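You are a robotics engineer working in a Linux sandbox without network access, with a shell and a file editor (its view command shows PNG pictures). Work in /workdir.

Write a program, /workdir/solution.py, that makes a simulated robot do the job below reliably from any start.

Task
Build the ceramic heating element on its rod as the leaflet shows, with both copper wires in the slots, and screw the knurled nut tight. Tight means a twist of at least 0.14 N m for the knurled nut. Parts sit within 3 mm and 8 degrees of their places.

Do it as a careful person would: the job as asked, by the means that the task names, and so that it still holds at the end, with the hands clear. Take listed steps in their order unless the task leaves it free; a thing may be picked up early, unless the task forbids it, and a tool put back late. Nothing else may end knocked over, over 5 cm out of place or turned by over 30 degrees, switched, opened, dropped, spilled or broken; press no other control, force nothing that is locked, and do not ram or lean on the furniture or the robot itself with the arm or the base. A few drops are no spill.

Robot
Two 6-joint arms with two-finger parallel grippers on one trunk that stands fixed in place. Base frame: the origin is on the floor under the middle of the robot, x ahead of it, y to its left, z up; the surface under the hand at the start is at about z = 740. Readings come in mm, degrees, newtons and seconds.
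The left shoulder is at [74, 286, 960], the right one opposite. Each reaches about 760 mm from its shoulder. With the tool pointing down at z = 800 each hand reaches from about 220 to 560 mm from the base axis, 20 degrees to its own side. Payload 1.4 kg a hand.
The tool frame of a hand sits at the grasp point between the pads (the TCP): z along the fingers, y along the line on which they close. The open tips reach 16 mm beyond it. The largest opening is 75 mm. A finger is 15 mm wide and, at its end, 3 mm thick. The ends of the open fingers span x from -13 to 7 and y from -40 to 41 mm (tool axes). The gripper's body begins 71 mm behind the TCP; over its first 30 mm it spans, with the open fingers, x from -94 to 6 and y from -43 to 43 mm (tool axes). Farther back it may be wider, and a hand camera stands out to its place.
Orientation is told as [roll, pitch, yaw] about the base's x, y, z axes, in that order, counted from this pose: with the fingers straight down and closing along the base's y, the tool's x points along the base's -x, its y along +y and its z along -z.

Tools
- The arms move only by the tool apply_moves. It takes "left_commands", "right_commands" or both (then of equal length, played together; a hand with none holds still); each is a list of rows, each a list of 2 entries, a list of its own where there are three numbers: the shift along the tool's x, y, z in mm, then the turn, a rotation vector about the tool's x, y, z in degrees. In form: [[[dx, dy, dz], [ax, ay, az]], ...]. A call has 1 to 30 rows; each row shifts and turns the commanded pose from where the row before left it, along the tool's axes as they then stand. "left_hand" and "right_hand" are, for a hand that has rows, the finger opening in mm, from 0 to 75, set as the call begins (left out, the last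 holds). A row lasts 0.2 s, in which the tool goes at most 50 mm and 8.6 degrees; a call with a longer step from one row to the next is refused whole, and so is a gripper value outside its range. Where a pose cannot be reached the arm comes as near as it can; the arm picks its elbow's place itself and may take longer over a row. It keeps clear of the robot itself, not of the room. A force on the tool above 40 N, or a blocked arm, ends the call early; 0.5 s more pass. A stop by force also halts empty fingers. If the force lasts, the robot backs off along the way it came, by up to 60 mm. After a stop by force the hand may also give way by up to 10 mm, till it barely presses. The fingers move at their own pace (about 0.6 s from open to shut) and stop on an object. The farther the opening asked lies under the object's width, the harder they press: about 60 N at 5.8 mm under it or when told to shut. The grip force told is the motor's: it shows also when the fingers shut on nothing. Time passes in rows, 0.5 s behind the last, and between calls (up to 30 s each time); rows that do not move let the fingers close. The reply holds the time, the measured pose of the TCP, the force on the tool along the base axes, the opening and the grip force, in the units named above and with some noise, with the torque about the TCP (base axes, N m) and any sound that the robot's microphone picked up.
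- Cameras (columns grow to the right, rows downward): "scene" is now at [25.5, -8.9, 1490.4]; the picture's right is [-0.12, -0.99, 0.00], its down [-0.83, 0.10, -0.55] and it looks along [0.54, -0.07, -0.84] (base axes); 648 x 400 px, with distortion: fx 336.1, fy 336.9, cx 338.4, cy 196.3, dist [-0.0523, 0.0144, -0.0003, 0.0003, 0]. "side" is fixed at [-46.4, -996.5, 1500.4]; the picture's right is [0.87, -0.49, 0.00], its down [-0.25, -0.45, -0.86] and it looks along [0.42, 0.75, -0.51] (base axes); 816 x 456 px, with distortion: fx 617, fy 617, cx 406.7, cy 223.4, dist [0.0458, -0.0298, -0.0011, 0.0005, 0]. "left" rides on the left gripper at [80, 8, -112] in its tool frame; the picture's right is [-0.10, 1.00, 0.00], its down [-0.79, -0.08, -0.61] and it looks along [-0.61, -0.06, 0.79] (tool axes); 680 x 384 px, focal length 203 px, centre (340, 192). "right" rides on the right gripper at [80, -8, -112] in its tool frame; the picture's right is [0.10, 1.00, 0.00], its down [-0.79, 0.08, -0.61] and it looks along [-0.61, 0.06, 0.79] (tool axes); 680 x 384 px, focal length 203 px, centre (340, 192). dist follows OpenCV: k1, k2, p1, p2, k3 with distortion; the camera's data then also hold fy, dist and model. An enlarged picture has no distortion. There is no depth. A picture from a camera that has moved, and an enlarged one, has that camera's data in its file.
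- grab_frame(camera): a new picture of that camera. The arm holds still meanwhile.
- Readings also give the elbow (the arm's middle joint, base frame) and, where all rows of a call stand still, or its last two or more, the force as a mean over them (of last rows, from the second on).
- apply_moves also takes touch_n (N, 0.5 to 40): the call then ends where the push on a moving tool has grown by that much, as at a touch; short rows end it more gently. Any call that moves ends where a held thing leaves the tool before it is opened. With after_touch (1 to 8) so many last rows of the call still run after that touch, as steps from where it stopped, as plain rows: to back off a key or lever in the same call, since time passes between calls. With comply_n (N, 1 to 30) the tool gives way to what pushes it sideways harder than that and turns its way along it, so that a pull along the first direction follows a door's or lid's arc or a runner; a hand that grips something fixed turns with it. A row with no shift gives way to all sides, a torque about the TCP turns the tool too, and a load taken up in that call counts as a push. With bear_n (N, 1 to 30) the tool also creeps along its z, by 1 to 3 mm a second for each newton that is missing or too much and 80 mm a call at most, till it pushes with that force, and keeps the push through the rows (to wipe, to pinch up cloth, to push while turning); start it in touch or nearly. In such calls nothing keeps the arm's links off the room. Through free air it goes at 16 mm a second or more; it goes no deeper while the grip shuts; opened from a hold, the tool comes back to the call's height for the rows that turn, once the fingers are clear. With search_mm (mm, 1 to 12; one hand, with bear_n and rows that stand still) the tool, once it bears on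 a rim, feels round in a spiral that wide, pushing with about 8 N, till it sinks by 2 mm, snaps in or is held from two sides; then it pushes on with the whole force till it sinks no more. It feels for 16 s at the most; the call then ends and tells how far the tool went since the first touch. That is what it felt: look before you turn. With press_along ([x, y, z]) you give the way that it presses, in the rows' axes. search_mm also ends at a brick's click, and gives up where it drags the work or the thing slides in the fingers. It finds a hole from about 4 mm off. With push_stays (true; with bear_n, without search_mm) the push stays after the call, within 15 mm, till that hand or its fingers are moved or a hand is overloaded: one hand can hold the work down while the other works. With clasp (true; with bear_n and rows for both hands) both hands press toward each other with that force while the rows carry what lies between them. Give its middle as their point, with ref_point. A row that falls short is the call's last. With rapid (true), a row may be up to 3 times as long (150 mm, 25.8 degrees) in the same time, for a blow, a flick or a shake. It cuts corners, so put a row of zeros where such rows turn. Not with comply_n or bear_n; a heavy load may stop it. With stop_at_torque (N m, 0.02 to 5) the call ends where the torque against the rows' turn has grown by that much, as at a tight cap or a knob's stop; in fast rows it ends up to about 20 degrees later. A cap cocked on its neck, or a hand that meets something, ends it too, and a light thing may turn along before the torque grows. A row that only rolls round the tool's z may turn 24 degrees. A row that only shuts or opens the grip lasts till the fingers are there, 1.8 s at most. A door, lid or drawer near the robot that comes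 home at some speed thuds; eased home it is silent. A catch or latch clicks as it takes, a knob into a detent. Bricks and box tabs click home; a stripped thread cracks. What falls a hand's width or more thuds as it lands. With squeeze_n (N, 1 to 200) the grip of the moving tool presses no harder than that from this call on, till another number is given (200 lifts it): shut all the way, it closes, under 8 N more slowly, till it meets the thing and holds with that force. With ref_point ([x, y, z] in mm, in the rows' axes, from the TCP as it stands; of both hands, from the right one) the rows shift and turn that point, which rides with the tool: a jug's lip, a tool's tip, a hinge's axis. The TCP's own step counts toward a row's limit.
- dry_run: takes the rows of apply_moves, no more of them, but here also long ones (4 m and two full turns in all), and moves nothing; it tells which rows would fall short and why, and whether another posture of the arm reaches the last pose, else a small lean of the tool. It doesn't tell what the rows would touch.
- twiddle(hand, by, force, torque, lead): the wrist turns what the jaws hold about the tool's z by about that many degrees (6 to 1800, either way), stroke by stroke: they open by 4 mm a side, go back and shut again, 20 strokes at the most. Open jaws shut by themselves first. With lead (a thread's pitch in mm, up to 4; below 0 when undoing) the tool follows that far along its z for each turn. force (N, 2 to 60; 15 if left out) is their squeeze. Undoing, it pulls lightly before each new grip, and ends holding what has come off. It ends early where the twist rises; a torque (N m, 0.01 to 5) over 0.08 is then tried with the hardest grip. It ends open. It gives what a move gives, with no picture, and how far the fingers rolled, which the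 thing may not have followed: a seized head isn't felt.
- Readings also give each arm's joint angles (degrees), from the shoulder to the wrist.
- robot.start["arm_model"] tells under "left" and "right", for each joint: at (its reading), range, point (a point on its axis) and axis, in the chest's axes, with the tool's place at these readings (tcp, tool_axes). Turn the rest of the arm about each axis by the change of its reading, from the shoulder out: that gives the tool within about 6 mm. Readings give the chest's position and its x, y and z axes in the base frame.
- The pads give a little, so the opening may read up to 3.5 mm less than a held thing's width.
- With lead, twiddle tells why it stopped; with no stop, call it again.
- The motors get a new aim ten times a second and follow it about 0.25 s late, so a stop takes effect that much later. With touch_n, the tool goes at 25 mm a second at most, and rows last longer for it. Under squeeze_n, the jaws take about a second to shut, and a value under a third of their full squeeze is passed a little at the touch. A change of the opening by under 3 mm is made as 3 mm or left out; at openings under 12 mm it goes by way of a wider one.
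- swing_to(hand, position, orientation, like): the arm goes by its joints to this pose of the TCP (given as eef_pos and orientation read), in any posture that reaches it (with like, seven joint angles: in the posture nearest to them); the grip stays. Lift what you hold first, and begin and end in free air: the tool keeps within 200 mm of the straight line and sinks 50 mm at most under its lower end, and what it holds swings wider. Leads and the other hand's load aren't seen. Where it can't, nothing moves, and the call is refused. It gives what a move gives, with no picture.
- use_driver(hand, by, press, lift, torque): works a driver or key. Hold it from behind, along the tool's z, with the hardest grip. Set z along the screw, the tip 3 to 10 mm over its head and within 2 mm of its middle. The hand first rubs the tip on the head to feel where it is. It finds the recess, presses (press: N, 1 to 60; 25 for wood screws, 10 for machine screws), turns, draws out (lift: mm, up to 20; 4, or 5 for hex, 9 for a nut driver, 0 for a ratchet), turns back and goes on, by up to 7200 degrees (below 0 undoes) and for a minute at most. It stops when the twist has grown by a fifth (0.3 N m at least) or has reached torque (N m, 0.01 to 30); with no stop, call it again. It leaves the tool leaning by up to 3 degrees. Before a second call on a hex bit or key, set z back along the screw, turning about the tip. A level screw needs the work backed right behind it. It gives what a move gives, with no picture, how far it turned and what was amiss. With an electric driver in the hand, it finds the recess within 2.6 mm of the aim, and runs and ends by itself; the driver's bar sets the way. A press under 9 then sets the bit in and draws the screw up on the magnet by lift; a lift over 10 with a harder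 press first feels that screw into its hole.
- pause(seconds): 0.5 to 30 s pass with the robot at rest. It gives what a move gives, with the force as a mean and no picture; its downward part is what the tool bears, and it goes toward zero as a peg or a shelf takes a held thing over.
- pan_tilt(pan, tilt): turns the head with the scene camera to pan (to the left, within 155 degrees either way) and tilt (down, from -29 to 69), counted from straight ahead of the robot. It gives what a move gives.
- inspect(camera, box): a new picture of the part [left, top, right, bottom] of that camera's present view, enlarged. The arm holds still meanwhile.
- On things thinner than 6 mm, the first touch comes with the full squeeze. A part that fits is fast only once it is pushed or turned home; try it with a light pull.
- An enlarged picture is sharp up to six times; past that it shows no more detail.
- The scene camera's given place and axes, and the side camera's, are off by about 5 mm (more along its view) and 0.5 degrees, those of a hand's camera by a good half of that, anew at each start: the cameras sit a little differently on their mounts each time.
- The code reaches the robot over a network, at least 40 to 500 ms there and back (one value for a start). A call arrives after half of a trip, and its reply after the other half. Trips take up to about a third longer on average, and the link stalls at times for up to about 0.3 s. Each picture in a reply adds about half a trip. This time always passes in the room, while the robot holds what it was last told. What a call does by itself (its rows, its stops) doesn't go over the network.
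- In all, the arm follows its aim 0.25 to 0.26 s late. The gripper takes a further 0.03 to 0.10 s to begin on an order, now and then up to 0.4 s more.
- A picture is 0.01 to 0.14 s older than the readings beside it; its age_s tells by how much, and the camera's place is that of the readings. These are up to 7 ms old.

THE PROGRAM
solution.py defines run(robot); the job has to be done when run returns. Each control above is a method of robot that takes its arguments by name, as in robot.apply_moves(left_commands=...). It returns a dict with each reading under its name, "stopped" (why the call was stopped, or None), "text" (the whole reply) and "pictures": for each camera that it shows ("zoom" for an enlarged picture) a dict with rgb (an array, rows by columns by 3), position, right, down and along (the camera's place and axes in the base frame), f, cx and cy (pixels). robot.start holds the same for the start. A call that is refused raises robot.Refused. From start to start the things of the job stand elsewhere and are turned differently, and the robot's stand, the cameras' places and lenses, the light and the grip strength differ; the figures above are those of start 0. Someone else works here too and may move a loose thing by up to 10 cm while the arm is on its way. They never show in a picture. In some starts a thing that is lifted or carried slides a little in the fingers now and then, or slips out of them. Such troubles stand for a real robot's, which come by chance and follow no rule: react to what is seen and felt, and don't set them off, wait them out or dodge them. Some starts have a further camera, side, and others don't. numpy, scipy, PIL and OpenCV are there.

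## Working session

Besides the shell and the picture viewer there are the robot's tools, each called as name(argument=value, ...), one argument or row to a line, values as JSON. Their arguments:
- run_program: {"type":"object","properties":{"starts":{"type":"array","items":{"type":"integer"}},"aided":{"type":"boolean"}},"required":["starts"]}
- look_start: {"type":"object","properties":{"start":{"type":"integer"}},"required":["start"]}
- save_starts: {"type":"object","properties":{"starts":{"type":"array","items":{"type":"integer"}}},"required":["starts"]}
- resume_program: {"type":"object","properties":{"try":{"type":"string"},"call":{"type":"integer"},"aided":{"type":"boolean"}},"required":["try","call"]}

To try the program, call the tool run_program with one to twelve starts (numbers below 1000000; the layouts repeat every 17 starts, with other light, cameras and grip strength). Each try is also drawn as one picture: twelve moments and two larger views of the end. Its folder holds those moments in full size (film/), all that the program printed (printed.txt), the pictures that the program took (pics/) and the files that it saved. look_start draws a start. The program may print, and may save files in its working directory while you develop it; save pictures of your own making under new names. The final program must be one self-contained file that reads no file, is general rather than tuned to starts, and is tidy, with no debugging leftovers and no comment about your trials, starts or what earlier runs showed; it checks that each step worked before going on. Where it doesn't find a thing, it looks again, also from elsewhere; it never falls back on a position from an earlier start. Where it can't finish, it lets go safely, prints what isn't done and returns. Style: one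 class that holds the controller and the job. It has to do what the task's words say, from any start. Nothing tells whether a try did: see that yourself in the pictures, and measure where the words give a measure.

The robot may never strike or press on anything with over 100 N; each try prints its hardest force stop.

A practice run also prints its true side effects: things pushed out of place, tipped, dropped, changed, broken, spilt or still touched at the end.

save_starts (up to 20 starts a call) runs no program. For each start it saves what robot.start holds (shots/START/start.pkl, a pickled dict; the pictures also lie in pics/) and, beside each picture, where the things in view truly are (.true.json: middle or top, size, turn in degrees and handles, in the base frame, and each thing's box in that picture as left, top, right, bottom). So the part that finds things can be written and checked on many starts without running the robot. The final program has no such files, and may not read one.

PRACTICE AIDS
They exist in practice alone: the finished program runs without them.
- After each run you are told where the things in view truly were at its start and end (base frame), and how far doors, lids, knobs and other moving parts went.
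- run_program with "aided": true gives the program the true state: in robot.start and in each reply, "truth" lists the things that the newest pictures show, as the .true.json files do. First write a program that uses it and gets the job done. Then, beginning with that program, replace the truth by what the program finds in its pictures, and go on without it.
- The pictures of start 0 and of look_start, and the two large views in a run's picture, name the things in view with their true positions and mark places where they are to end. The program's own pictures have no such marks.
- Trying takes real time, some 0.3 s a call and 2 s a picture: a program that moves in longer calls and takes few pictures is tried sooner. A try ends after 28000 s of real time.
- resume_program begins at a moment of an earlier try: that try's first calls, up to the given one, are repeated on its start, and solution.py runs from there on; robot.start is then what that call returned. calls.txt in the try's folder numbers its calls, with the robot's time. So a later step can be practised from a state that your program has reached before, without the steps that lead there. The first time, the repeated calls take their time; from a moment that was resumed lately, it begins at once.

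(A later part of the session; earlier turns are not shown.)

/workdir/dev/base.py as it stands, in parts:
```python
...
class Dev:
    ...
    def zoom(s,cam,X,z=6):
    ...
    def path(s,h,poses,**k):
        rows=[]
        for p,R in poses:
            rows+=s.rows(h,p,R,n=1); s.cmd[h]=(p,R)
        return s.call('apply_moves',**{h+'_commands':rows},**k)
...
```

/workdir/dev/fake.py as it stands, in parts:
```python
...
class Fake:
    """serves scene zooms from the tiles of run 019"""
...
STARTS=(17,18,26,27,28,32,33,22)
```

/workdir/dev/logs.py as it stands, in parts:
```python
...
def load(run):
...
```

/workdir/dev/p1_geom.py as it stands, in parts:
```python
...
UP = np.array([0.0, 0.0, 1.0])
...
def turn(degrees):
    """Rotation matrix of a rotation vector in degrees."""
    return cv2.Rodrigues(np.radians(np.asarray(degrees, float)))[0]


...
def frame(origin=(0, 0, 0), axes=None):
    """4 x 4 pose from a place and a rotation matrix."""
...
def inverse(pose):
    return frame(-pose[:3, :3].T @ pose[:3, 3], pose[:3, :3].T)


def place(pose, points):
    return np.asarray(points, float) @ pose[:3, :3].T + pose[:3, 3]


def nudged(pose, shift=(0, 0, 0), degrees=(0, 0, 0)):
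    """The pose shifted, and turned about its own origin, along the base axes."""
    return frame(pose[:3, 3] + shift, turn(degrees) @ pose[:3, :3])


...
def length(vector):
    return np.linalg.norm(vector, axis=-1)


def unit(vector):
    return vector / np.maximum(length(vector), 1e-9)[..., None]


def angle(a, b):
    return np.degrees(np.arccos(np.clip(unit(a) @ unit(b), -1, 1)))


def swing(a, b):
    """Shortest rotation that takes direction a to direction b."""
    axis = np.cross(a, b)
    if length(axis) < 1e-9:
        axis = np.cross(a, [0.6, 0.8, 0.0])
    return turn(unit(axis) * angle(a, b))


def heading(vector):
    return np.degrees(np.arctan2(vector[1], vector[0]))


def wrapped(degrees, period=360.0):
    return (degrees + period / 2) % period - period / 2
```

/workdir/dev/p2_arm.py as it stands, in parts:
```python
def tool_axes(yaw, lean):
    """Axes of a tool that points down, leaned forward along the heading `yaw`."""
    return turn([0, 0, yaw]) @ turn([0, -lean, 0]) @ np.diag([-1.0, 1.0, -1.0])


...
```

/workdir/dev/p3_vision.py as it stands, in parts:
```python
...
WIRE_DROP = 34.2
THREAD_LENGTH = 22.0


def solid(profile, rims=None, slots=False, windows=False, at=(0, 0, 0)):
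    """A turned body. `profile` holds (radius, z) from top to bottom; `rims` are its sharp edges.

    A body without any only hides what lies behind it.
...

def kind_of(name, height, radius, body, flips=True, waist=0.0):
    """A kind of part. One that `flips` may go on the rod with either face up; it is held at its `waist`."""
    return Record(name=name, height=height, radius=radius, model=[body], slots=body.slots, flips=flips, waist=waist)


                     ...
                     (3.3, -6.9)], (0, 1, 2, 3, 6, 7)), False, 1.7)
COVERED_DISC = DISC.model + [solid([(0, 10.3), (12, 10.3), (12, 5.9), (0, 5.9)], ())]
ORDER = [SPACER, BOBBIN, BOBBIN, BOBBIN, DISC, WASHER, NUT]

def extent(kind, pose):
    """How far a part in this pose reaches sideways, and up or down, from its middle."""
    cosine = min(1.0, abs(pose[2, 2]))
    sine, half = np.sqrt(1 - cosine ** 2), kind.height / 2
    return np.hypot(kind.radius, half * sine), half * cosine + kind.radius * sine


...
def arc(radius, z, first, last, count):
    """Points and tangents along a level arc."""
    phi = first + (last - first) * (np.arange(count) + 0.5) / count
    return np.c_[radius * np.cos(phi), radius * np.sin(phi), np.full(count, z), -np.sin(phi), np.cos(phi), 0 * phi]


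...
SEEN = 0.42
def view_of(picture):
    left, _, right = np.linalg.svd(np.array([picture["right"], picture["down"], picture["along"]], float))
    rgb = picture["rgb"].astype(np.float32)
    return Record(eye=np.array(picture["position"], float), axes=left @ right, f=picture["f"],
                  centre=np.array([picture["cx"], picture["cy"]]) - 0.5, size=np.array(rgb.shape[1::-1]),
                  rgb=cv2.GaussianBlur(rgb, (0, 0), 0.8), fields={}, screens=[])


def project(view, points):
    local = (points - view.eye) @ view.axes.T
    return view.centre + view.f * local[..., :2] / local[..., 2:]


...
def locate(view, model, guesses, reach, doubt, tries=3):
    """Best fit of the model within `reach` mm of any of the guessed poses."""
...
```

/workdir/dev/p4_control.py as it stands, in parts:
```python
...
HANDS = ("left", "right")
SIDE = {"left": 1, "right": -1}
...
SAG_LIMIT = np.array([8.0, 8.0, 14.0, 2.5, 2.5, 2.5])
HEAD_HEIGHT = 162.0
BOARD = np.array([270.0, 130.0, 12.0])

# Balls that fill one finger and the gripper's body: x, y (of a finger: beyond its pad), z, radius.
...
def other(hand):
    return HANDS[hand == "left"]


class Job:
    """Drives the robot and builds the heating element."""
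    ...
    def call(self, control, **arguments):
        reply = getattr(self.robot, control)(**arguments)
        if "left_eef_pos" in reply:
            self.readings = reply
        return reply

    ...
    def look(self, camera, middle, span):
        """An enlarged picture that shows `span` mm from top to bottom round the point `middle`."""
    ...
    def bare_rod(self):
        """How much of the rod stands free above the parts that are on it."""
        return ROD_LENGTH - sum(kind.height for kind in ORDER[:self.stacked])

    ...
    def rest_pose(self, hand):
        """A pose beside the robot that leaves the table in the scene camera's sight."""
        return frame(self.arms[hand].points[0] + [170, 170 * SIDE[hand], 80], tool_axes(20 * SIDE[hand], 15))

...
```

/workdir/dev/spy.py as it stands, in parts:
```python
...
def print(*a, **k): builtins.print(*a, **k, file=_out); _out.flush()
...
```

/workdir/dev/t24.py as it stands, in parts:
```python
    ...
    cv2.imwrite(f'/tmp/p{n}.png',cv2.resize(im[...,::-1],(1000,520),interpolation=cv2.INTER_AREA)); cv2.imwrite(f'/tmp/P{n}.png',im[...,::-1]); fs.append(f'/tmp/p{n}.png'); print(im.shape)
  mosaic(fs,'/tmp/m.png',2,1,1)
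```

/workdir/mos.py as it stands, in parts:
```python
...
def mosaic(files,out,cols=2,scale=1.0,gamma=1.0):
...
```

```bash
cd /workdir; cp -r dev /tmp/dev_backup_1; python3 - <<'EOF'
import re
p='dev/p3_vision.py'; s=open(p).read()
old=s[s.index('def kind_of('):s.index('COVERED_DISC =')]
new='''def kind_of(name, height, radius, colour, body, flips=True, waist=0.0):
    """A kind of part. One that `flips` may go on the rod with either face up; it is held at its `waist`."""
    return Record(name=name, height=height, radius=radius, tint=np.array(colour), model=[body], slots=body.slots,
                  flips=flips, waist=waist)


SPACER = kind_of("cold spacer", 22, 18.0, (0.0, 0.02),
                 solid([(3.6, 11), (18, 11), (18, -11), (3.6, -11)], slots=True))
BOBBIN = kind_of("wound bobbin", 28, 18.0, (0.08, 0.23),
                 solid([(3.6, 14), (18, 14), (18, -14), (3.6, -14)], slots=True, windows=True))
DISC = kind_of("end disc", 12, 18.0, (0.48, 0.3),
               solid([(3.55, 6), (14.1, 6), (18, 1.9), (18, -6), (3.55, -6)]), False)
WASHER = kind_of("thick washer", 4, 11.0, (0.0, 0.0),
                 solid([(4.3, 2), (10.7, 2), (11, 1.7), (11, -1.7), (10.7, -2), (4.3, -2)], (0, 2, 3)))
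NUT = kind_of("knurled nut", 14, 13.0, (0.19, 0.74),
              solid([(3.3, 7), (11.85, 7), (12.7, 6.1), (12.7, -2.75), (11.85, -3.2), (7.05, -3.2), (7.05, -6.9),
                     (3.3, -6.9)], (0, 1, 2, 3, 6, 7)), False, 1.7)
'''
s=s.replace(old,new)
s=s.replace('''THREAD_LENGTH = 22.0
''','''THREAD_LENGTH = 22.0
HEAD_HEIGHT = 162.0
POST_HEIGHT = 9.0
BOARD = np.array([270.0, 130.0, 12.0])
TABLE_HEIGHT = 740.0
''')
s+='''

# ---------------------------------------------------------------- searching the table

WOOD = np.array([0.19, 0.29])
MAP_CELL = 2.0
MAP = np.mgrid[220:820:MAP_CELL, -560:560:MAP_CELL, 0:1][..., 0].transpose(1, 2, 0)


def tint(rgb):
    """A colour without its brightness: the log ratios of red to green and of green to blue."""
    level = np.log(rgb + 6.0)
    return level[..., :2] - level[..., 1:]


def tints_at(view, points):
    pixels = project(view, points).astype(np.float32)
    return tint(cv2.remap(view.rgb, pixels, None, cv2.INTER_LINEAR, borderMode=cv2.BORDER_REPLICATE))


def stain(view, kind, pose):
    """How far the colour at this pose is from that of the part."""
    rings = np.array([arc(kind.radius * share, kind.waist, 0, 2 * np.pi, 24)[:, :3] for share in (0.5, 0.65, 0.8)])
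    return length(np.median(tints_at(view, place(pose, rings)), (0, 1)) - kind.tint)


def find_board(view):
    """Pose of the board's top, with x along its length and y away from the robot; or None."""
    places = MAP + UP * (TABLE_HEIGHT + BOARD[2])
    wood = np.uint8(length(cv2.GaussianBlur(tints_at(view, places), (0, 0), 1) - WOOD) < 0.13)
    for shaping, size in ((cv2.MORPH_OPEN, 3), (cv2.MORPH_CLOSE, 15), (cv2.MORPH_OPEN, 31)):
        wood = cv2.morphologyEx(wood, shaping, np.ones((size, size)))
    for contour in cv2.findContours(wood, cv2.RETR_EXTERNAL, cv2.CHAIN_APPROX_SIMPLE)[0]:
        corners = places[0, 0] + MAP_CELL * np.c_[cv2.boxPoints(cv2.minAreaRect(contour))[:, ::-1], np.zeros(4)]
        sides = sorted(np.diff(corners[:3], axis=0), key=length, reverse=True)
        if np.abs(length(sides) - 2 * BOARD[:2]).max() < 30:
            return frame(corners.mean(0), turn([0, 0, wrapped(heading(sides[1]), 180) - 90]))
    return None


def blobs(view):
    """Places where something small differs in colour from the ground round it, the plainest first."""
    places = MAP + UP * (TABLE_HEIGHT + 22)
    tints = tints_at(view, places)
    coded = np.uint8(np.clip(128 + 100 * tints, 0, 255))
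    ground = (np.dstack([cv2.medianBlur(coded[..., k].copy(), 45) for k in (0, 1)]) - 127.5) / 100
    contrast = length(cv2.GaussianBlur(tints - ground, (0, 0), 3))
    pixels = project(view, places)
    shown = np.all((pixels > 0) & (pixels < view.size), -1) & ((places - view.eye) @ view.axes[2] > 0)
    peaks = shown & (contrast > 0.04) & (contrast == cv2.dilate(contrast, np.ones((21, 21))))
    tints = cv2.GaussianBlur(tints, (0, 0), 1.5)
    found = [Record(place=spot, tint=colour) for spot, colour in zip(places[peaks], tints[peaks])]
    return [found[k] for k in np.argsort(-contrast[peaks])]


def stances(kind, tilts):
    """Ways for a part to lie, with its axis at these angles from the vertical."""
    return [turn([0, 0, bearing]) @ turn([0, tilt, 0]) @ turn([0, 0, spin])
            for tilt in tilts for bearing in range(0, 360 if tilt % 180 else 1, 30)
            for spin in range(0, 180 if kind.slots else 1, 45 if tilt else 20)]


def recognise(view, kind, spot):
    """Best fit of a part near `spot`, however it may lie."""
    fits = []
    for tilts in ((0,), (25, 45, 67, 90) if kind.flips else (25, 45, 67, 90, 115, 145, 180)):
        if not fits or fits[0].score < 0.72:
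            guesses = [frame(spot, axes) for axes in stances(kind, tilts)]
            fits.append(locate(view, kind.model, guesses, 18, (10, 15, 3), 8))
    return fits[0] if fits[0].score > fits[-1].score - 0.04 else fits[-1]
'''
open(p,'w').write(s)
p='dev/p4_control.py'; s=open(p).read()
s=s.replace('''HEAD_HEIGHT = 162.0
BOARD = np.array([270.0, 130.0, 12.0])
''','')
s=s.replace('[170, 170 * SIDE[hand], 80], tool_axes(20 * SIDE[hand], 15)','[170, 70 * SIDE[hand], 80], tool_axes(15 * SIDE[hand], 15)')
open(p,'w').write(s)
EOF
cat > dev/p5_survey.py <<'EOF'

    # ------------------------------------------------------------ finding the kit

    def survey(self, wanted):
        """Find the loose parts. If the wanted kind does not show, look from other places too."""
        for hand in HANDS:
            self.park(hand)
        self.call("pan_tilt", pan=0, tilt=55)
        self.lenses["scene"] = view_of(self.call("grab_frame", camera="scene")["pictures"]["scene"])
        overview = self.look("scene", MAP.mean((0, 1)) + UP * TABLE_HEIGHT, 800)
        if self.head is None:
            board = find_board(overview)
            if board is None:
                board = find_board(self.lenses["scene"])
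            if board is None:
                raise RuntimeError("the kit's board is not in sight")
            self.head = nudged(board, UP * HEAD_HEIGHT)
        self.loose = []
        self.search("scene", overview)
        for hand, (aside, back) in product(HANDS, ((170, 110), (60, 170))):
            if any(part.kind is wanted for part in self.loose):
                break
            self.park(other(hand))
            spot = self.head[:3, 3] + [-back, aside * SIDE[hand], 70]
            self.travel(hand, frame(spot, tool_axes(heading(self.head[:3, 3] - spot) / 2, 10)))
            self.search(hand, self.look(hand, self.head[:3, 3] - UP * HEAD_HEIGHT, 1000))
        if not self.posts:
            self.note_posts()

    def missing(self, kind):
        """How many parts of this kind are neither on the rod nor known on the table."""
        return sum(other_kind is kind for other_kind in ORDER[self.stacked:] + []) - sum(part.kind is kind for part in self.loose)

    def search(self, camera, overview):
        """Look closely at each blob of the overview that may be a missing part."""
        fits, view = [], None
        stack = place(self.head, np.outer(np.linspace(self.bare_rod(), HEAD_HEIGHT, 20), -UP))
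        for blob in blobs(overview):
            local = place(inverse(self.head), blob.place)
            hidden = length(np.cross(stack - overview.eye, unit(blob.place - overview.eye))).min() < 22
            kinds = [kind for kind in KINDS if self.missing(kind) > 0 and length(blob.tint - kind.tint) < 0.3]
            known = any(length(part.pose[:2, 3] - blob.place[:2]) < 24 for part in self.loose)
            if hidden or known or not kinds or local[1] > BOARD[1] + 75:
                continue
            if view is None or np.abs(project(view, blob.place) - view.size / 2).max() > 0.35 * view.size[1]:
                view = self.look(camera, blob.place, 150)
            for kind in kinds:
                if stain(view, kind, frame(blob.place)) < 0.3:
                    fit = recognise(view, kind, blob.place)
                    merit = fit.score - max(0.0, stain(view, kind, fit.pose) - 0.1) + 0.15 * (kind is NUT)
                    self.note_fit(view, kind, fit, merit, blob)
                    fits.append(Record(kind=kind, pose=self.at_rest(kind, fit.pose, view.eye), score=merit))
                    if merit > 0.7:
                        self.loose.append(fits.pop())
                        break
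        for fit in sorted(fits, key=score_of, reverse=True):
            apart = all(length(part.pose[:2, 3] - fit.pose[:2, 3]) > 20 for part in self.loose)
            if fit.score > SEEN and apart and self.missing(fit.kind) > 0:
                self.loose.append(fit)

    def note_fit(self, *a): pass

    def at_rest(self, kind, pose, eye):
        """The pose moved along the line of sight until the part rests on the board, a post or the table."""
        if kind.flips and pose[2, 2] < 0:
            pose = pose @ FLIP
        if abs(pose[2, 2]) > np.cos(np.radians(13)):
            pose = frame(pose[:3, 3], swing(pose[:3, 2], UP * np.sign(pose[2, 2])) @ pose[:3, :3])
        sight, high = pose[:3, 3] - eye, extent(kind, pose)[1]
        on_board, on_table = (nudged(pose, sight * (TABLE_HEIGHT + ground + high - pose[2, 3]) / sight[2])
                              for ground in (BOARD[2], 0))
        beyond = (np.abs(place(inverse(self.head), on_board[:3, 3])[:2]) - BOARD[:2]).max()
        leaning = 0.25 < abs(pose[2, 2]) < 1 - 1e-6
        if beyond > (-15 if leaning else 3):
            return on_table
        if any(length(post[:2] - on_board[:2, 3]) < 12 for post in self.posts):
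            return nudged(on_board, sight * POST_HEIGHT / sight[2])
        return on_board

    def note_posts(self):
        """The disc and the washer wait on low posts."""
        for part in self.loose:
            if part.kind is DISC or part.kind is WASHER:
                sight = part.pose[:3, 3] - self.lenses["scene"].eye
                part.pose = nudged(part.pose, sight * POST_HEIGHT / sight[2])
                self.posts.append(part.pose[:3, 3])
EOF
sed -i 's/^ORDER = \[SPACER, BOBBIN, BOBBIN, BOBBIN, DISC, WASHER, NUT\]/ORDER = [SPACER, BOBBIN, BOBBIN, BOBBIN, DISC, WASHER, NUT]\nKINDS = [SPACER, BOBBIN, DISC, WASHER, NUT]\nFLIP = frame(axes=turn([180, 0, 0]))/' dev/p3_vision.py
cat > dev/t26.py <<'EOF'
import sys,time; sys.path.insert(0,'dev')
from fake import *
class T(Job):
    def park(s,h): pass
    def travel(s,*a): raise RuntimeError('missing')
    def note_fit(s,view,kind,fit,merit,blob):
        if V: print('    ',kind.name,blob.place,blob.tint,round(fit.score,2),round(stain(view,kind,fit.pose),2),round(merit,2),round(angle(fit.pose[:3,2],UP)))
        s.pics.append((view,kind,fit))
V=len(sys.argv)>1
for n in map(int,sys.argv[1:]) if V else STARTS:
    f=Fake(n); s=T(f); s.pics=[]; t=time.time()
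    try: s.survey(SPACER)
    except RuntimeError as e: print(e)
    y0=[t for t in f.truth if t['name']=='end disc'][0]['centre'][1]+210
    print(n,'head',s.head[:3,3]-[520,y0,914],round(heading(s.head[:3,0]),1),'pics',f.n,'fits',len(s.pics),round(time.time()-t,1),'s')
    for t in sorted(f.truth,key=lambda t:t['name']):
        K=[k for k in KINDS if k.name==t['name']]
        if not K: continue
        P=[p for p in s.loose if p.kind is K[0] and length(p.pose[:3,3]-t['centre'])<30]
        if not P: print('   MISSING',t['name'],t['centre'],t['tilt']); continue
        p=P[0]; print('  ',t['name'][-6:],(p.pose[:3,3]-t['centre']).round(),round(p.score,2),'tilt',round(angle(p.pose[:3,2],UP)),t['tilt'],'yaw',round(wrapped(heading(p.pose[:3,0])-t['yaw'],180)) if K[0].slots else '',end=';')
    print()
EOF
python3 dev/t26.py
```

```text
17 head [-7.  2.  0.] -90.0 pics 17 fits 33 16.0 s
   spacer [-4.  1. -0.] 0.9 tilt 38 38 yaw 0;   d disc [-4.  3.  0.] 0.81 tilt 0 0 yaw ;   ed nut [-4.  1.  0.] 0.68 tilt 0 0 yaw ;   MISSING thick washer [460.0, -210.0, 763.0] 0
   bobbin [-4.  1.  0.] 0.78 tilt 0 0 yaw 0;   bobbin [-5.  1.  0.] 0.84 tilt 0 0 yaw 1;   MISSING wound bobbin [686.0, -137.0, 757.0] 90

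18 head [-4. -2.  0.] -90.0 pics 23 fits 25 13.0 s
   spacer [-1. -2.  0.] 0.85 tilt 0 0 yaw -1;   d disc [-2. -0.  0.] 0.79 tilt 0 0 yaw ;   ed nut [-2. -0.  0.] 0.7 tilt 0 0 yaw ;   MISSING thick washer [460.0, -110.0, 763.0] 0
   bobbin [-0. -2.  0.] 0.87 tilt 0 0 yaw -1;   bobbin [-1. -3.  0.] 0.84 tilt 0 0 yaw 0;   bobbin [-2. -1.  0.] 0.85 tilt 0 0 yaw -1;
26 head [5.86 1.35 0.  ] -90.5 pics 23 fits 29 15.7 s
   spacer [9. 3. 0.] 0.79 tilt 0 0 yaw 0;   d disc [ 7. -0.  0.] 0.79 tilt 0 0 yaw ;   ed nut [3. 2. 4.] 0.8 tilt 33 32 yaw ;   washer [7. 1. 0.] 0.7 tilt 0 0 yaw ;   bobbin [9. 0. 0.] 0.77 tilt 0 0 yaw 0;   bobbin [8. 3. 0.] 0.7 tilt 0 0 yaw 0;   bobbin [ 8. -0.  0.] 0.75 tilt 0 0 yaw 0;
27 head [ 3.02 -1.18  0.  ] -89.4 pics 29 fits 31 19.2 s
   spacer [ 4. -1.  0.] 0.92 tilt 0 0 yaw 0;   d disc [ 8. -2.  0.] 0.75 tilt 0 0 yaw ;   ed nut [ 5. -1.  0.] 0.78 tilt 0 0 yaw ;   washer [ 6. -2.  0.] 0.77 tilt 0 0 yaw ;   bobbin [ 3.  0. -0.] 0.63 tilt 29 28 yaw 33;   bobbin [ 4. -0.  0.] 0.76 tilt 0 0 yaw 0;   bobbin [4. 0. 0.] 0.85 tilt 0 0 yaw 0;
28 head [ 1. -3.  0.] -90.0 pics 32 fits 38 14.0 s
   spacer [ 4. -3.  0.] 0.86 tilt 0 0 yaw 1;   d disc [ 5. -3.  0.] 0.78 tilt 0 0 yaw ;   ed nut [13. -6. -4.] 0.66 tilt 57 0 yaw ;   washer [ 4. -4.  0.] 0.69 tilt 0 0 yaw ;   bobbin [ 3. -4.  0.] 0.85 tilt 0 0 yaw 1;   bobbin [ 3. -4. -0.] 0.81 tilt 28 28 yaw 0;   bobbin [ 4. -3.  0.] 0.79 tilt 0 0 yaw 1;
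32 head [ 2.63 -0.2   0.  ] -89.4 pics 22 fits 32 16.2 s
   spacer [7. 1. 0.] 0.85 tilt 0 0 yaw 1;   d disc [ 7. -3.  0.] 0.7 tilt 0 0 yaw ;   ed nut [ 4. -2.  0.] 0.74 tilt 0 0 yaw ;   washer [ 5. -2.  0.] 0.75 tilt 0 0 yaw ;   bobbin [ 8. -2.  0.] 0.8 tilt 0 0 yaw 1;   bobbin [3. 2. 0.] 0.76 tilt 0 0 yaw 1;   bobbin [2. 4. 0.] 0.7 tilt 24 24 yaw 0;
33 head [-10.  -7.   0.] -90.0 pics 28 fits 41 23.7 s
   spacer [-10.  -9.   1.] 0.76 tilt 37 35 yaw 2;   d disc [-9. -8.  0.] 0.82 tilt 0 0 yaw ;   ed nut [-14.  -1.   2.] 0.58 tilt 44 62 yaw ;   washer [-8. -8.  0.] 0.7 tilt 0 0 yaw ;   bobbin [ -8. -10.   0.] 0.79 tilt 0 0 yaw -1;   MISSING wound bobbin [399.0, 154.0, 766.0] 0
   bobbin [-7. -9.  0.] 0.76 tilt 0 0 yaw 0;
22 head [-6.45  6.68  0.  ] -89.7 pics 30 fits 40 19.5 s
   spacer [-4.  7.  0.] 0.9 tilt 0 0 yaw 0;   d disc [-3.  8.  0.] 0.79 tilt 0 0 yaw ;   ed nut [-3.  7.  0.] 0.7 tilt 0 0 yaw ;   MISSING thick washer [460.0, -110.0, 763.0] 0
   bobbin [-4.  3.  0.] 0.72 tilt 0 0 yaw 0;   bobbin [-5.  3.  0.] 0.76 tilt 0 0 yaw 0;   bobbin [-5.  6.  0.] 0.7 tilt 0 0 yaw 0;
```

```bash
cd /workdir; python3 dev/t26.py 17 | cut -c1-150 | head -36; cat > dev/t27.py <<'EOF'
import sys,time; sys.path.insert(0,'dev')
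from fake import *
fs=[]
for n in (17,33,22,28):
    f=Fake(n); s=Job(f); s.lenses['scene']=view_of(f.p); v=s.look('scene',MAP.mean((0,1))+UP*740,800)
    places=MAP+UP*762; t=tints_at(v,places); im=np.uint8(np.clip(np.dstack([128-200*t[...,1],128+0*t[...,0],128+200*t[...,0]]),0,255))
    im=cv2.resize(im[::-1,::-1],None,fx=1.6,fy=1.6)
    for i,b in enumerate(blobs(v)):
        q=(np.array([560-b.place[1],820-b.place[0]])/2*1.6).astype(int); cv2.putText(im,str(i),tuple(q+[8,0]),0,.4,(255,255,255)); cv2.circle(im,tuple(q),1,(0,0,0),-1)
    cv2.imwrite(f'/tmp/b{n}.png',im); fs.append(f'/tmp/b{n}.png')
mosaic(fs,'/tmp/m.png',2,1,1)
EOF
python3 dev/t27.py
```

```text
     knurled nut [392. -56. 762.] [0.17 0.73] 0.53 0.03 0.68 3
     wound bobbin [622. 158. 762.] [0.19 0.34] 0.43 0.14 0.39 50
     end disc [622. 158. 762.] [0.19 0.34] 0.28 0.29 0.1 43
     wound bobbin [388. 156. 762.] [0.16 0.29] 0.48 0.1 0.48 77
     wound bobbin [ 626. -350.  762.] [0.14 0.32] 0.39 0.12 0.37 50
     end disc [ 552. -310.  762.] [0.46 0.32] 0.81 0.04 0.81 1
     cold spacer [ 390. -350.  762.] [0.1  0.25] 0.54 0.26 0.38 64
     wound bobbin [ 390. -350.  762.] [0.1  0.25] 0.42 0.05 0.42 64
     thick washer [ 390. -350.  762.] [0.1  0.25] 0.69 0.38 0.41 65
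     cold spacer [ 458. -208.  762.] [0.01 0.05] 0.2 0.23 0.07 1
     wound bobbin [ 458. -208.  762.] [0.01 0.05] 0.16 0.05 0.16 3
     thick washer [ 458. -208.  762.] [0.01 0.05] 0.68 0.04 0.68 2
     cold spacer [390.  60. 762.] [-0.02  0.01] 0.9 0.03 0.9 38
     wound bobbin [ 648. -160.  762.] [-0.19  0.11] 0.48 0.3 0.29 48
     thick washer [ 648. -160.  762.] [-0.19  0.11] 0.64 0.24 0.5 76
     wound bobbin [ 648. -106.  762.] [-0.18  0.12] 0.54 0.28 0.37 48
     thick washer [ 648. -106.  762.] [-0.18  0.12] 0.6 0.04 0.6 90
     thick washer [ 536. -488.  762.] [-0.18  0.16] 0.56 0.28 0.37 90
     wound bobbin [654. 120. 762.] [-0.18  0.12] 0.49 0.28 0.31 48
     thick washer [654. 120. 762.] [-0.18  0.12] 0.67 0.1 0.67 48
     wound bobbin [658.  88. 762.] [-0.18  0.12] 0.4 0.28 0.23 47
     thick washer [658.  88. 762.] [-0.18  0.12] 0.54 0.13 0.51 47
     wound bobbin [706. 106. 762.] [0.06 0.21] 0.44 0.19 0.35 60
     thick washer [706. 106. 762.] [0.06 0.21] 0.85 0.17 0.79 92
     wound bobbin [680. 202. 762.] [-0.    0.01] 0.34 0.23 0.21 71
     wound bobbin [ 704. -192.  762.] [-0.01  0.02] 0.46 0.23 0.32 79
     wound bobbin [ 618. -120.  762.] [0.02 0.09] 0.48 0.14 0.44 50
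     wound bobbin [580. -28. 762.] [0.05 0.22] 0.84 0.03 0.84 1
     wound bobbin [666.  12. 762.] [-0.17  0.15] 0.46 0.24 0.32 48
     wound bobbin [500. 178. 762.] [0.03 0.19] 0.78 0.05 0.78 1
     wound bobbin [470.  30. 762.] [0.2  0.38] 0.3 0.15 0.25 88
     wound bobbin [582.  86. 762.] [0.16 0.25] 0.19 0.11 0.18 41
     wound bobbin [536.  28. 762.] [0.19 0.38] 0.28 0.15 0.23 50
17 head [-7.  2.  0.] -90.0 pics 17 fits 33 16.0 s
   spacer [-4.  1. -0.] 0.9 tilt 38 38 yaw 0;   d disc [-4.  3.  0.] 0.81 tilt 0 0 yaw ;   ed nut [-4.  1.  0.] 0.68 tilt 0 0 yaw ;   MISSING thick wa
   bobbin [-4.  1.  0.] 0.78 tilt 0 0 yaw 0;   bobbin [-5.  1.  0.] 0.84 tilt 0 0 yaw 1;   MISSING wound bobbin [686.0, -137.0, 757.0] 90
```

View /tmp/m.png

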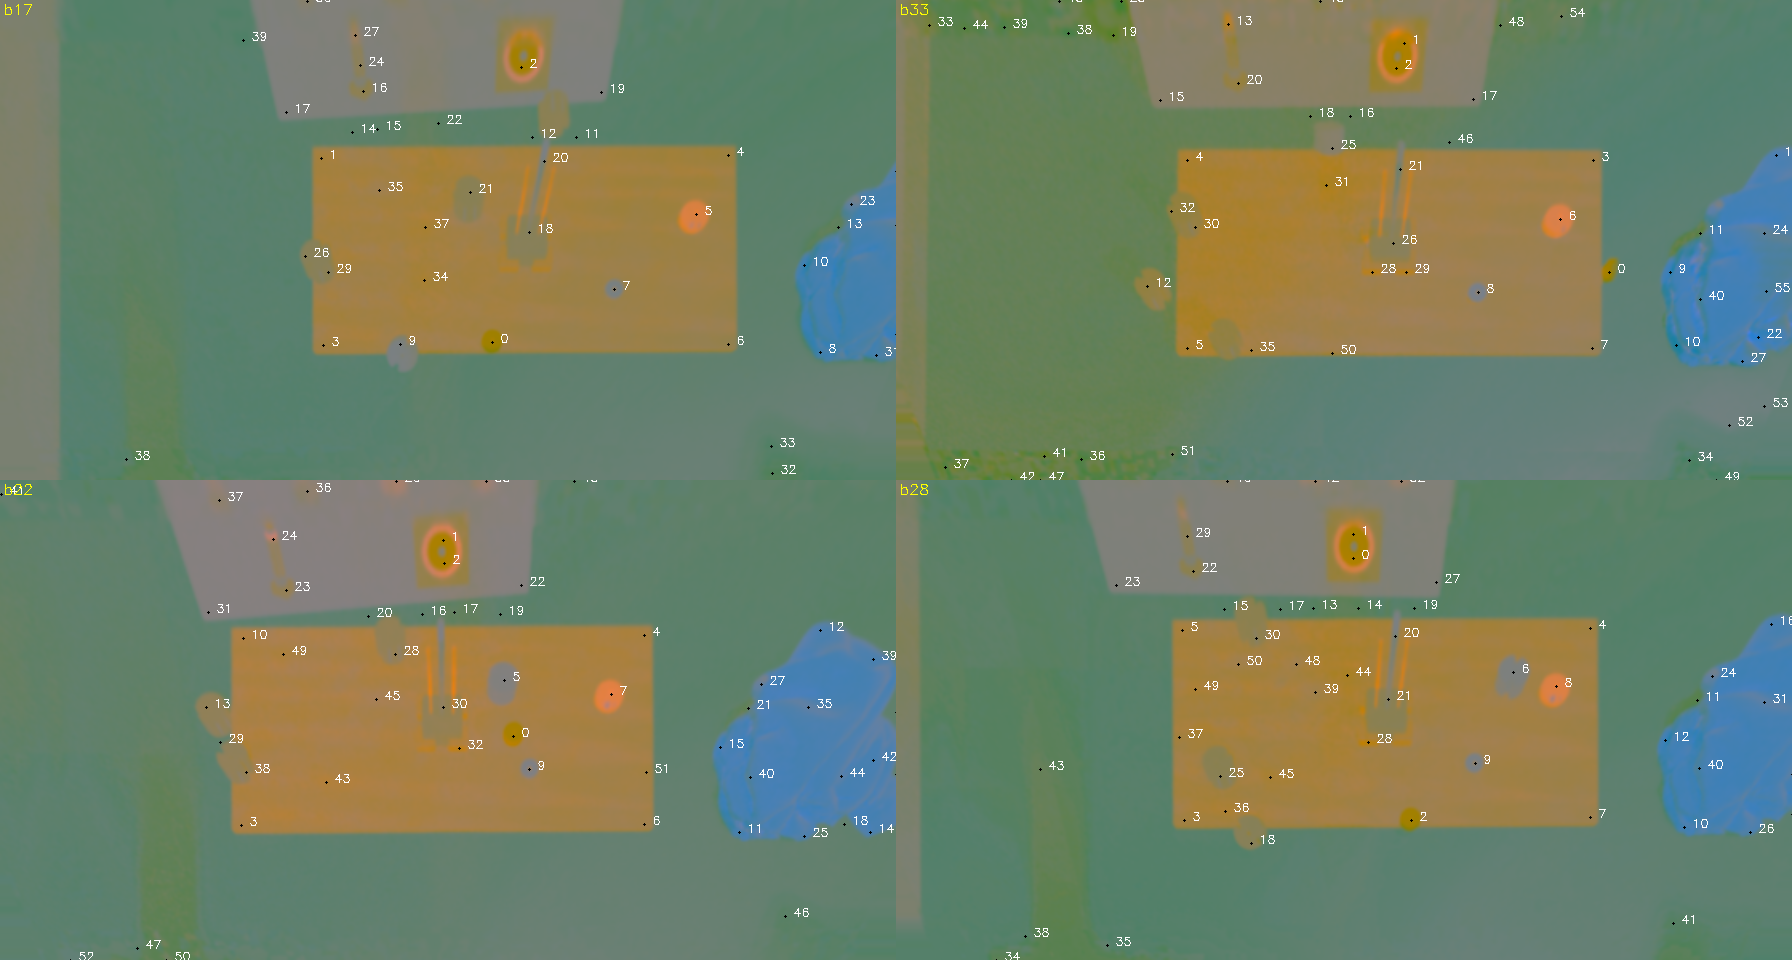

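```bash
cd /workdir; cat > dev/t28.py <<'EOF'
import sys,time; sys.path.insert(0,'dev')
from fake import *
def blobs(view):
    places = MAP + UP * (TABLE_HEIGHT + 22)
    pixels = project(view, places).astype(np.float32)
    level = np.log(cv2.remap(view.rgb, pixels, None, cv2.INTER_LINEAR, borderMode=cv2.BORDER_REPLICATE) + 15)
    gx, gy = np.gradient(level, axis=(0, 1))
    damp = (gx * gx + gy * gy).sum(2) + 0.08 ** 2
    xx, yy, xy = (cv2.GaussianBlur(t.sum(2) / damp, (0, 0), 5) for t in (gx * gx, gy * gy, gx * gy))
    corner = xx + yy - np.hypot(xx - yy, 2 * xy)
    peaks = (corner > 0.04) & (corner == cv2.dilate(corner, np.ones((15, 15))))
    o=np.argsort(-corner[peaks]); return places[peaks][o],corner[peaks][o],corner
fs=[];ns=[]
for n in STARTS:
    f=Fake(n); s=Job(f); s.lenses['scene']=view_of(f.p); v=s.look('scene',MAP.mean((0,1))+UP*740,800)
    P,C,M=blobs(v); y0=[t for t in f.truth if t['name']=='end disc'][0]['centre'][1]+210
    k=(P[:,0]<725)&(P[:,1]>y0-350); P,C=P[k],C[k]; used=[]
    print(n,end=' ')
    for t in sorted(f.truth,key=lambda t:t['name']):
        if t['name'] in [k.name for k in KINDS]:
            d=length(P[:,:2]-t['centre'][:2]); i=d.argmin(); used.append(i); print(t['name'][-4:],round(d[i]),round(C[i],2),end='; ')
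            if t['name']=='knurled nut':
                w=s.look('scene',np.array(t['centre']),150); q=project(w,np.array(t['centre'])).astype(int); cv2.imwrite(f'/tmp/n{n}.png',cv2.resize(w.rgb[q[1]-50:q[1]+50,q[0]-60:q[0]+60,::-1],None,fx=2,fy=2)); ns.append(f'/tmp/n{n}.png')
    print('| false',np.delete(C,used))
    if n in(17,33):
        cv2.imwrite(f'/tmp/b{n}.png',cv2.resize(np.uint8(np.clip(M[::-1,::-1]*600,0,255)),None,fx=1.7,fy=1.7)); fs.append(f'/tmp/b{n}.png')
mosaic(fs,'/tmp/m1.png',2,1,1); mosaic(ns,'/tmp/m2.png',8,1,1)
a,b=cv2.imread('/tmp/m1.png'),cv2.imread('/tmp/m2.png'); W=min(a.shape[1],b.shape[1]); cv2.imwrite('/tmp/m.png',np.vstack([a[:,:W],b[:,:W]]))
EOF
python3 dev/t28.py
```

```text
17 acer 6 0.68; disc 12 0.57;  nut 10 0.61; sher 3 0.6; bbin 16 0.53; bbin 17 0.49; bbin 17 0.5; | false [0.64 0.61 0.57 0.55 0.54 0.53 0.52 0.51 0.51 0.47 0.45 0.44 0.41 0.4  0.38 0.36 0.32 0.31 0.31 0.3  0.3  0.27 0.27 0.27 0.26 0.25 0.24 0.23 0.23 0.21 0.21 0.21 0.21 0.2  0.2  0.2  0.18 0.17 0.14 0.13 0.13 0.13 0.07
 0.06 0.05 0.05 0.05 0.04 0.04]
18 acer 20 0.54; disc 8 0.6;  nut 7 0.58; sher 2 0.56; bbin 16 0.5; bbin 20 0.57; bbin 17 0.55; | false [0.58 0.55 0.54 0.53 0.51 0.51 0.5  0.49 0.48 0.47 0.46 0.33 0.31 0.31 0.3  0.3  0.29 0.29 0.28 0.28 0.27 0.25 0.24 0.23 0.23 0.18 0.14 0.14 0.13 0.1  0.07 0.06 0.04 0.04]
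26 acer 5 0.59; disc 0 0.63;  nut 13 0.56; sher 4 0.64; bbin 18 0.5; bbin 11 0.62; bbin 11 0.61; | false [0.62 0.58 0.57 0.54 0.53 0.52 0.49 0.48 0.45 0.44 0.42 0.41 0.38 0.34 0.34 0.31 0.3  0.3  0.29 0.28 0.27 0.26 0.24 0.23 0.22 0.2  0.2  0.18 0.16 0.14 0.11 0.1  0.09 0.08 0.08 0.08 0.08 0.07 0.06 0.05 0.05 0.05 0.05
 0.05 0.05 0.05 0.04]
27 acer 13 0.48; disc 2 0.62;  nut 4 0.58; sher 6 0.58; bbin 24 0.5; bbin 11 0.39; bbin 21 0.56; | false [0.58 0.56 0.54 0.53 0.5  0.5  0.48 0.47 0.46 0.45 0.43 0.42 0.38 0.36 0.32 0.31 0.3  0.3  0.29 0.29 0.29 0.29 0.29 0.29 0.29 0.26 0.25 0.25 0.24 0.24 0.22 0.2  0.19 0.17 0.16 0.15 0.12 0.11 0.09 0.07 0.06 0.05 0.05
 0.05 0.05 0.05 0.05 0.04 0.04 0.04]
28 acer 13 0.6; disc 4 0.61;  nut 4 0.6; sher 6 0.6; bbin 21 0.48; bbin 10 0.59; bbin 24 0.46; | false [0.58 0.57 0.52 0.51 0.51 0.51 0.5  0.5  0.5  0.5  0.49 0.46 0.46 0.45 0.39 0.34 0.32 0.31 0.31 0.31 0.31 0.3  0.29 0.28 0.27 0.25 0.25 0.24 0.24 0.24 0.24 0.22 0.21 0.21 0.2  0.2  0.18 0.16 0.14 0.14 0.14 0.12 0.06
 0.05 0.05 0.05 0.05 0.04]
32 acer 15 0.56; disc 4 0.59;  nut 4 0.58; sher 6 0.62; bbin 26 0.59; bbin 19 0.47; bbin 21 0.51; | false [0.61 0.58 0.55 0.54 0.54 0.53 0.51 0.49 0.48 0.48 0.47 0.44 0.43 0.41 0.38 0.37 0.33 0.33 0.32 0.32 0.3  0.3  0.28 0.28 0.27 0.25 0.24 0.23 0.22 0.21 0.14 0.14 0.13 0.1  0.07 0.07 0.07 0.06 0.05 0.05 0.05 0.05 0.05
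 0.05 0.05 0.05 0.04 0.04 0.04 0.04 0.04 0.04 0.04]
33 acer 20 0.55; disc 24 0.58;  nut 32 0.4; sher 8 0.62; bbin 12 0.49; bbin 8 0.51; bbin 4 0.51; | false [0.68 0.6  0.59 0.57 0.48 0.48 0.47 0.47 0.44 0.41 0.39 0.34 0.33 0.32 0.31 0.31 0.31 0.31 0.3  0.29 0.29 0.28 0.26 0.25 0.25 0.25 0.24 0.24 0.23 0.22 0.18 0.18 0.17 0.15 0.15 0.11 0.11 0.1  0.1  0.09 0.09 0.09 0.08
 0.08 0.08 0.07 0.07 0.07 0.06 0.06 0.06 0.05 0.05 0.05 0.04 0.04 0.04 0.04 0.04]
22 acer 12 0.56; disc 11 0.61;  nut 8 0.6; sher 8 0.59; bbin 23 0.54; bbin 9 0.49; bbin 16 0.5; | false [0.6  0.57 0.56 0.54 0.53 0.51 0.5  0.48 0.48 0.46 0.45 0.43 0.43 0.38 0.34 0.33 0.32 0.31 0.31 0.3  0.3  0.3  0.29 0.28 0.27 0.27 0.24 0.24 0.2  0.19 0.16 0.16 0.15 0.15 0.14 0.13 0.13 0.09 0.08 0.07 0.06 0.06 0.05
 0.05 0.05 0.05 0.05 0.05 0.04][ WARN:0@1.349] global loadsave.cpp:1063 imwrite_ Unsupported depth image for selected encoder is fallbacked to CV_8U.
```

View /tmp/m.png

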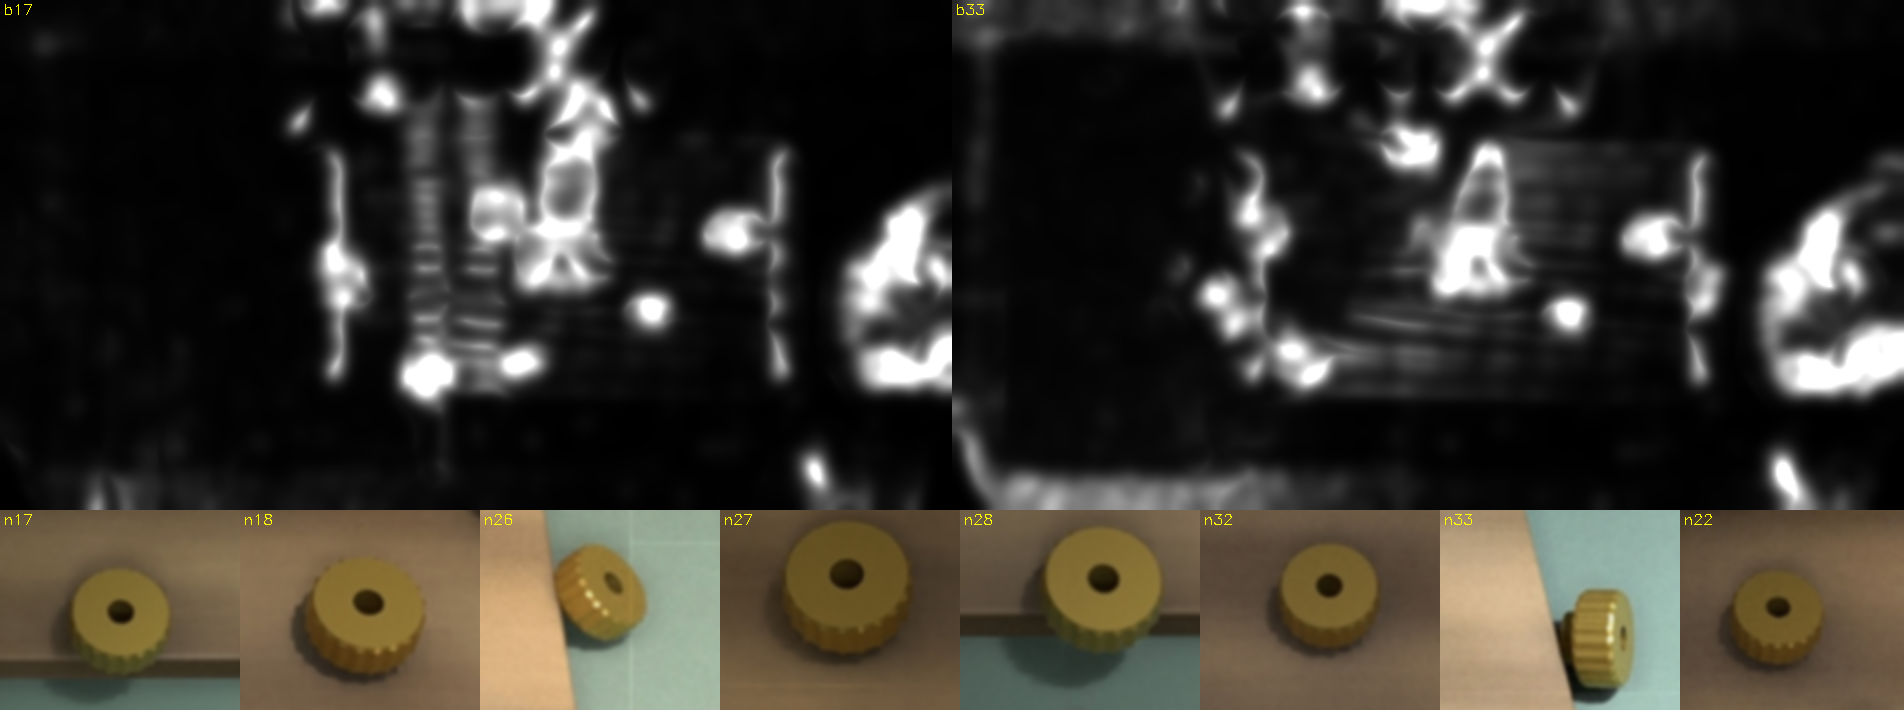

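```bash
cd /workdir; cat > dev/t28.py <<'EOF'
import sys,time; sys.path.insert(0,'dev')
from fake import *
def blobs(view,FA,W):
    places = MAP + UP * (TABLE_HEIGHT + 28)
    pixels = project(view, places).astype(np.float32)
    level = np.log(cv2.remap(view.rgb, pixels, None, cv2.INTER_LINEAR, borderMode=cv2.BORDER_REPLICATE) + 10)
    gx, gy = np.gradient(level, axis=(0, 1))
    field = ((gx + 1j * gy) ** 2).sum(2) / ((gx * gx + gy * gy).sum(2) + FA ** 2)
    x, y = MAP_CELL * np.mgrid[-16:17, -16:17]; phi=np.arctan2(y,x)
    best=[]
    for radius in (11,13, 16,19, 22):
        ring = np.exp(-((np.hypot(x, y) - radius) / W) ** 2); Q=[]
        for k in range(6):
            w=ring*np.maximum(0,np.cos(phi-k*np.pi/3))**2; w/=w.sum()
            Q.append(cv2.filter2D(field.real,-1,w*np.cos(2*phi))+cv2.filter2D(field.imag,-1,w*np.sin(2*phi)))
        best.append(np.sort(Q,0)[:3].mean(0))
    corner=np.max(best,0)
    peaks = (corner > 0.1) & (corner == cv2.dilate(corner, np.ones((21, 21))))
    o=np.argsort(-corner[peaks]); return places[peaks][o],corner[peaks][o],corner
V=[]
for n in STARTS:
    f=Fake(n); s=Job(f); s.lenses['scene']=view_of(f.p); V.append((n,f.truth,s.look('scene',MAP.mean((0,1))+UP*740,800)))
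for n in (0,9,10,11,16):
    L=pickle.load(open(f'runs/005_start{n}/log.pkl','rb')); e=[e for e in L if e[0]=='inspect'][0]; T=[e for e in L if e[0]=='grab_frame'][0][2]['truth']
    fn=sorted(glob.glob(f'runs/005_start{n}/pics/*zoom.png'))[0]; V.append((n,T,view_of(dict(e[3]['zoom'],rgb=cv2.imread(fn)[...,::-1]))))
for FA,W in ((.04,2.5),):
  print(FA,W)
  for n,T,v in V:
    P,C,M=blobs(v,FA,W); y0=[t for t in T if t['name']=='end disc'][0]['centre'][1]+210
    k=(P[:,0]<725)&(P[:,1]>y0-350); P,C=P[k],C[k]; used=[]
    print(n,end=' ')
    for t in sorted(T,key=lambda t:t['name']):
        if t['name'] in [k.name for k in KINDS]:
            d=length(P[:,:2]-t['centre'][:2]); i=d.argmin(); used.append(i); print(t['name'][-4:],round(d[i]),round(C[i],2),end='; ')
    print('| false',len(C)-7,np.delete(C,used)[:9])
EOF
python3 dev/t28.py
```

```text
0.04 2.5
17 acer 12 0.43; disc 4 0.61;  nut 4 0.78; sher 4 0.79; bbin 5 0.38; bbin 5 0.4; bbin 9 0.11; | false 64 [0.53 0.41 0.38 0.38 0.34 0.34 0.32 0.31 0.31]
18 acer 3 0.36; disc 4 0.58;  nut 3 0.68; sher 4 0.81; bbin 7 0.5; bbin 9 0.37; bbin 7 0.6; | false 61 [0.78 0.51 0.43 0.41 0.3  0.29 0.29 0.28 0.25]
26 acer 13 0.48; disc 6 0.6;  nut 6 0.72; sher 6 0.78; bbin 11 0.27; bbin 16 0.63; bbin 18 0.61; | false 66 [0.45 0.42 0.4  0.33 0.31 0.31 0.29 0.29 0.27]
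27 acer 9 0.46; disc 6 0.59;  nut 4 0.79; sher 4 0.79; bbin 13 0.3; bbin 13 0.42; bbin 14 0.37; | false 53 [0.55 0.45 0.43 0.42 0.36 0.29 0.28 0.27 0.26]
28 acer 12 0.48; disc 4 0.62;  nut 5 0.8; sher 3 0.78; bbin 11 0.56; bbin 4 0.46; bbin 16 0.38; | false 60 [0.52 0.44 0.44 0.43 0.42 0.36 0.31 0.31 0.3 ]
32 acer 18 0.33; disc 6 0.61;  nut 4 0.81; sher 4 0.81; bbin 16 0.46; bbin 12 0.46; bbin 12 0.4; | false 69 [0.66 0.55 0.44 0.4  0.35 0.33 0.31 0.31 0.27]
33 acer 25 0.7; disc 13 0.6;  nut 16 0.32; sher 11 0.77; bbin 7 0.33; bbin 18 0.35; bbin 21 0.33; | false 78 [0.55 0.42 0.41 0.4  0.35 0.32 0.26 0.26 0.26]
22 acer 6 0.7; disc 9 0.6;  nut 8 0.71; sher 9 0.82; bbin 10 0.32; bbin 5 0.57; bbin 10 0.38; | false 65 [0.79 0.54 0.52 0.43 0.42 0.4  0.38 0.38 0.35]
0 acer 9 0.42; disc 10 0.64;  nut 7 0.71; sher 8 0.76; bbin 21 0.3; bbin 16 0.27; bbin 14 0.27; | false 74 [0.48 0.46 0.37 0.36 0.34 0.34 0.32 0.32 0.32]
9 acer 8 0.44; disc 16 0.61;  nut 22 0.63; sher 14 0.78; bbin 11 0.33; bbin 7 0.54; bbin 10 0.48; | false 65 [0.45 0.42 0.36 0.33 0.31 0.3  0.29 0.27 0.25]
10 acer 3 0.33; disc 6 0.63;  nut 4 0.71; sher 4 0.8; bbin 14 0.29; bbin 3 0.31; bbin 12 0.37; | false 66 [0.46 0.46 0.39 0.38 0.36 0.35 0.35 0.35 0.3 ]
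11 acer 14 0.46; disc 10 0.6;  nut 6 0.76; sher 8 0.78; bbin 13 0.34; bbin 4 0.46; bbin 15 0.32; | false 100 [0.45 0.4  0.39 0.39 0.37 0.34 0.33 0.32 0.31]
16 acer 11 0.68; disc 8 0.6;  nut 15 0.35; sher 8 0.76; bbin 11 0.37; bbin 9 0.29; bbin 5 0.35; | false 86 [0.46 0.44 0.37 0.36 0.34 0.31 0.31 0.3  0.3 ]
```

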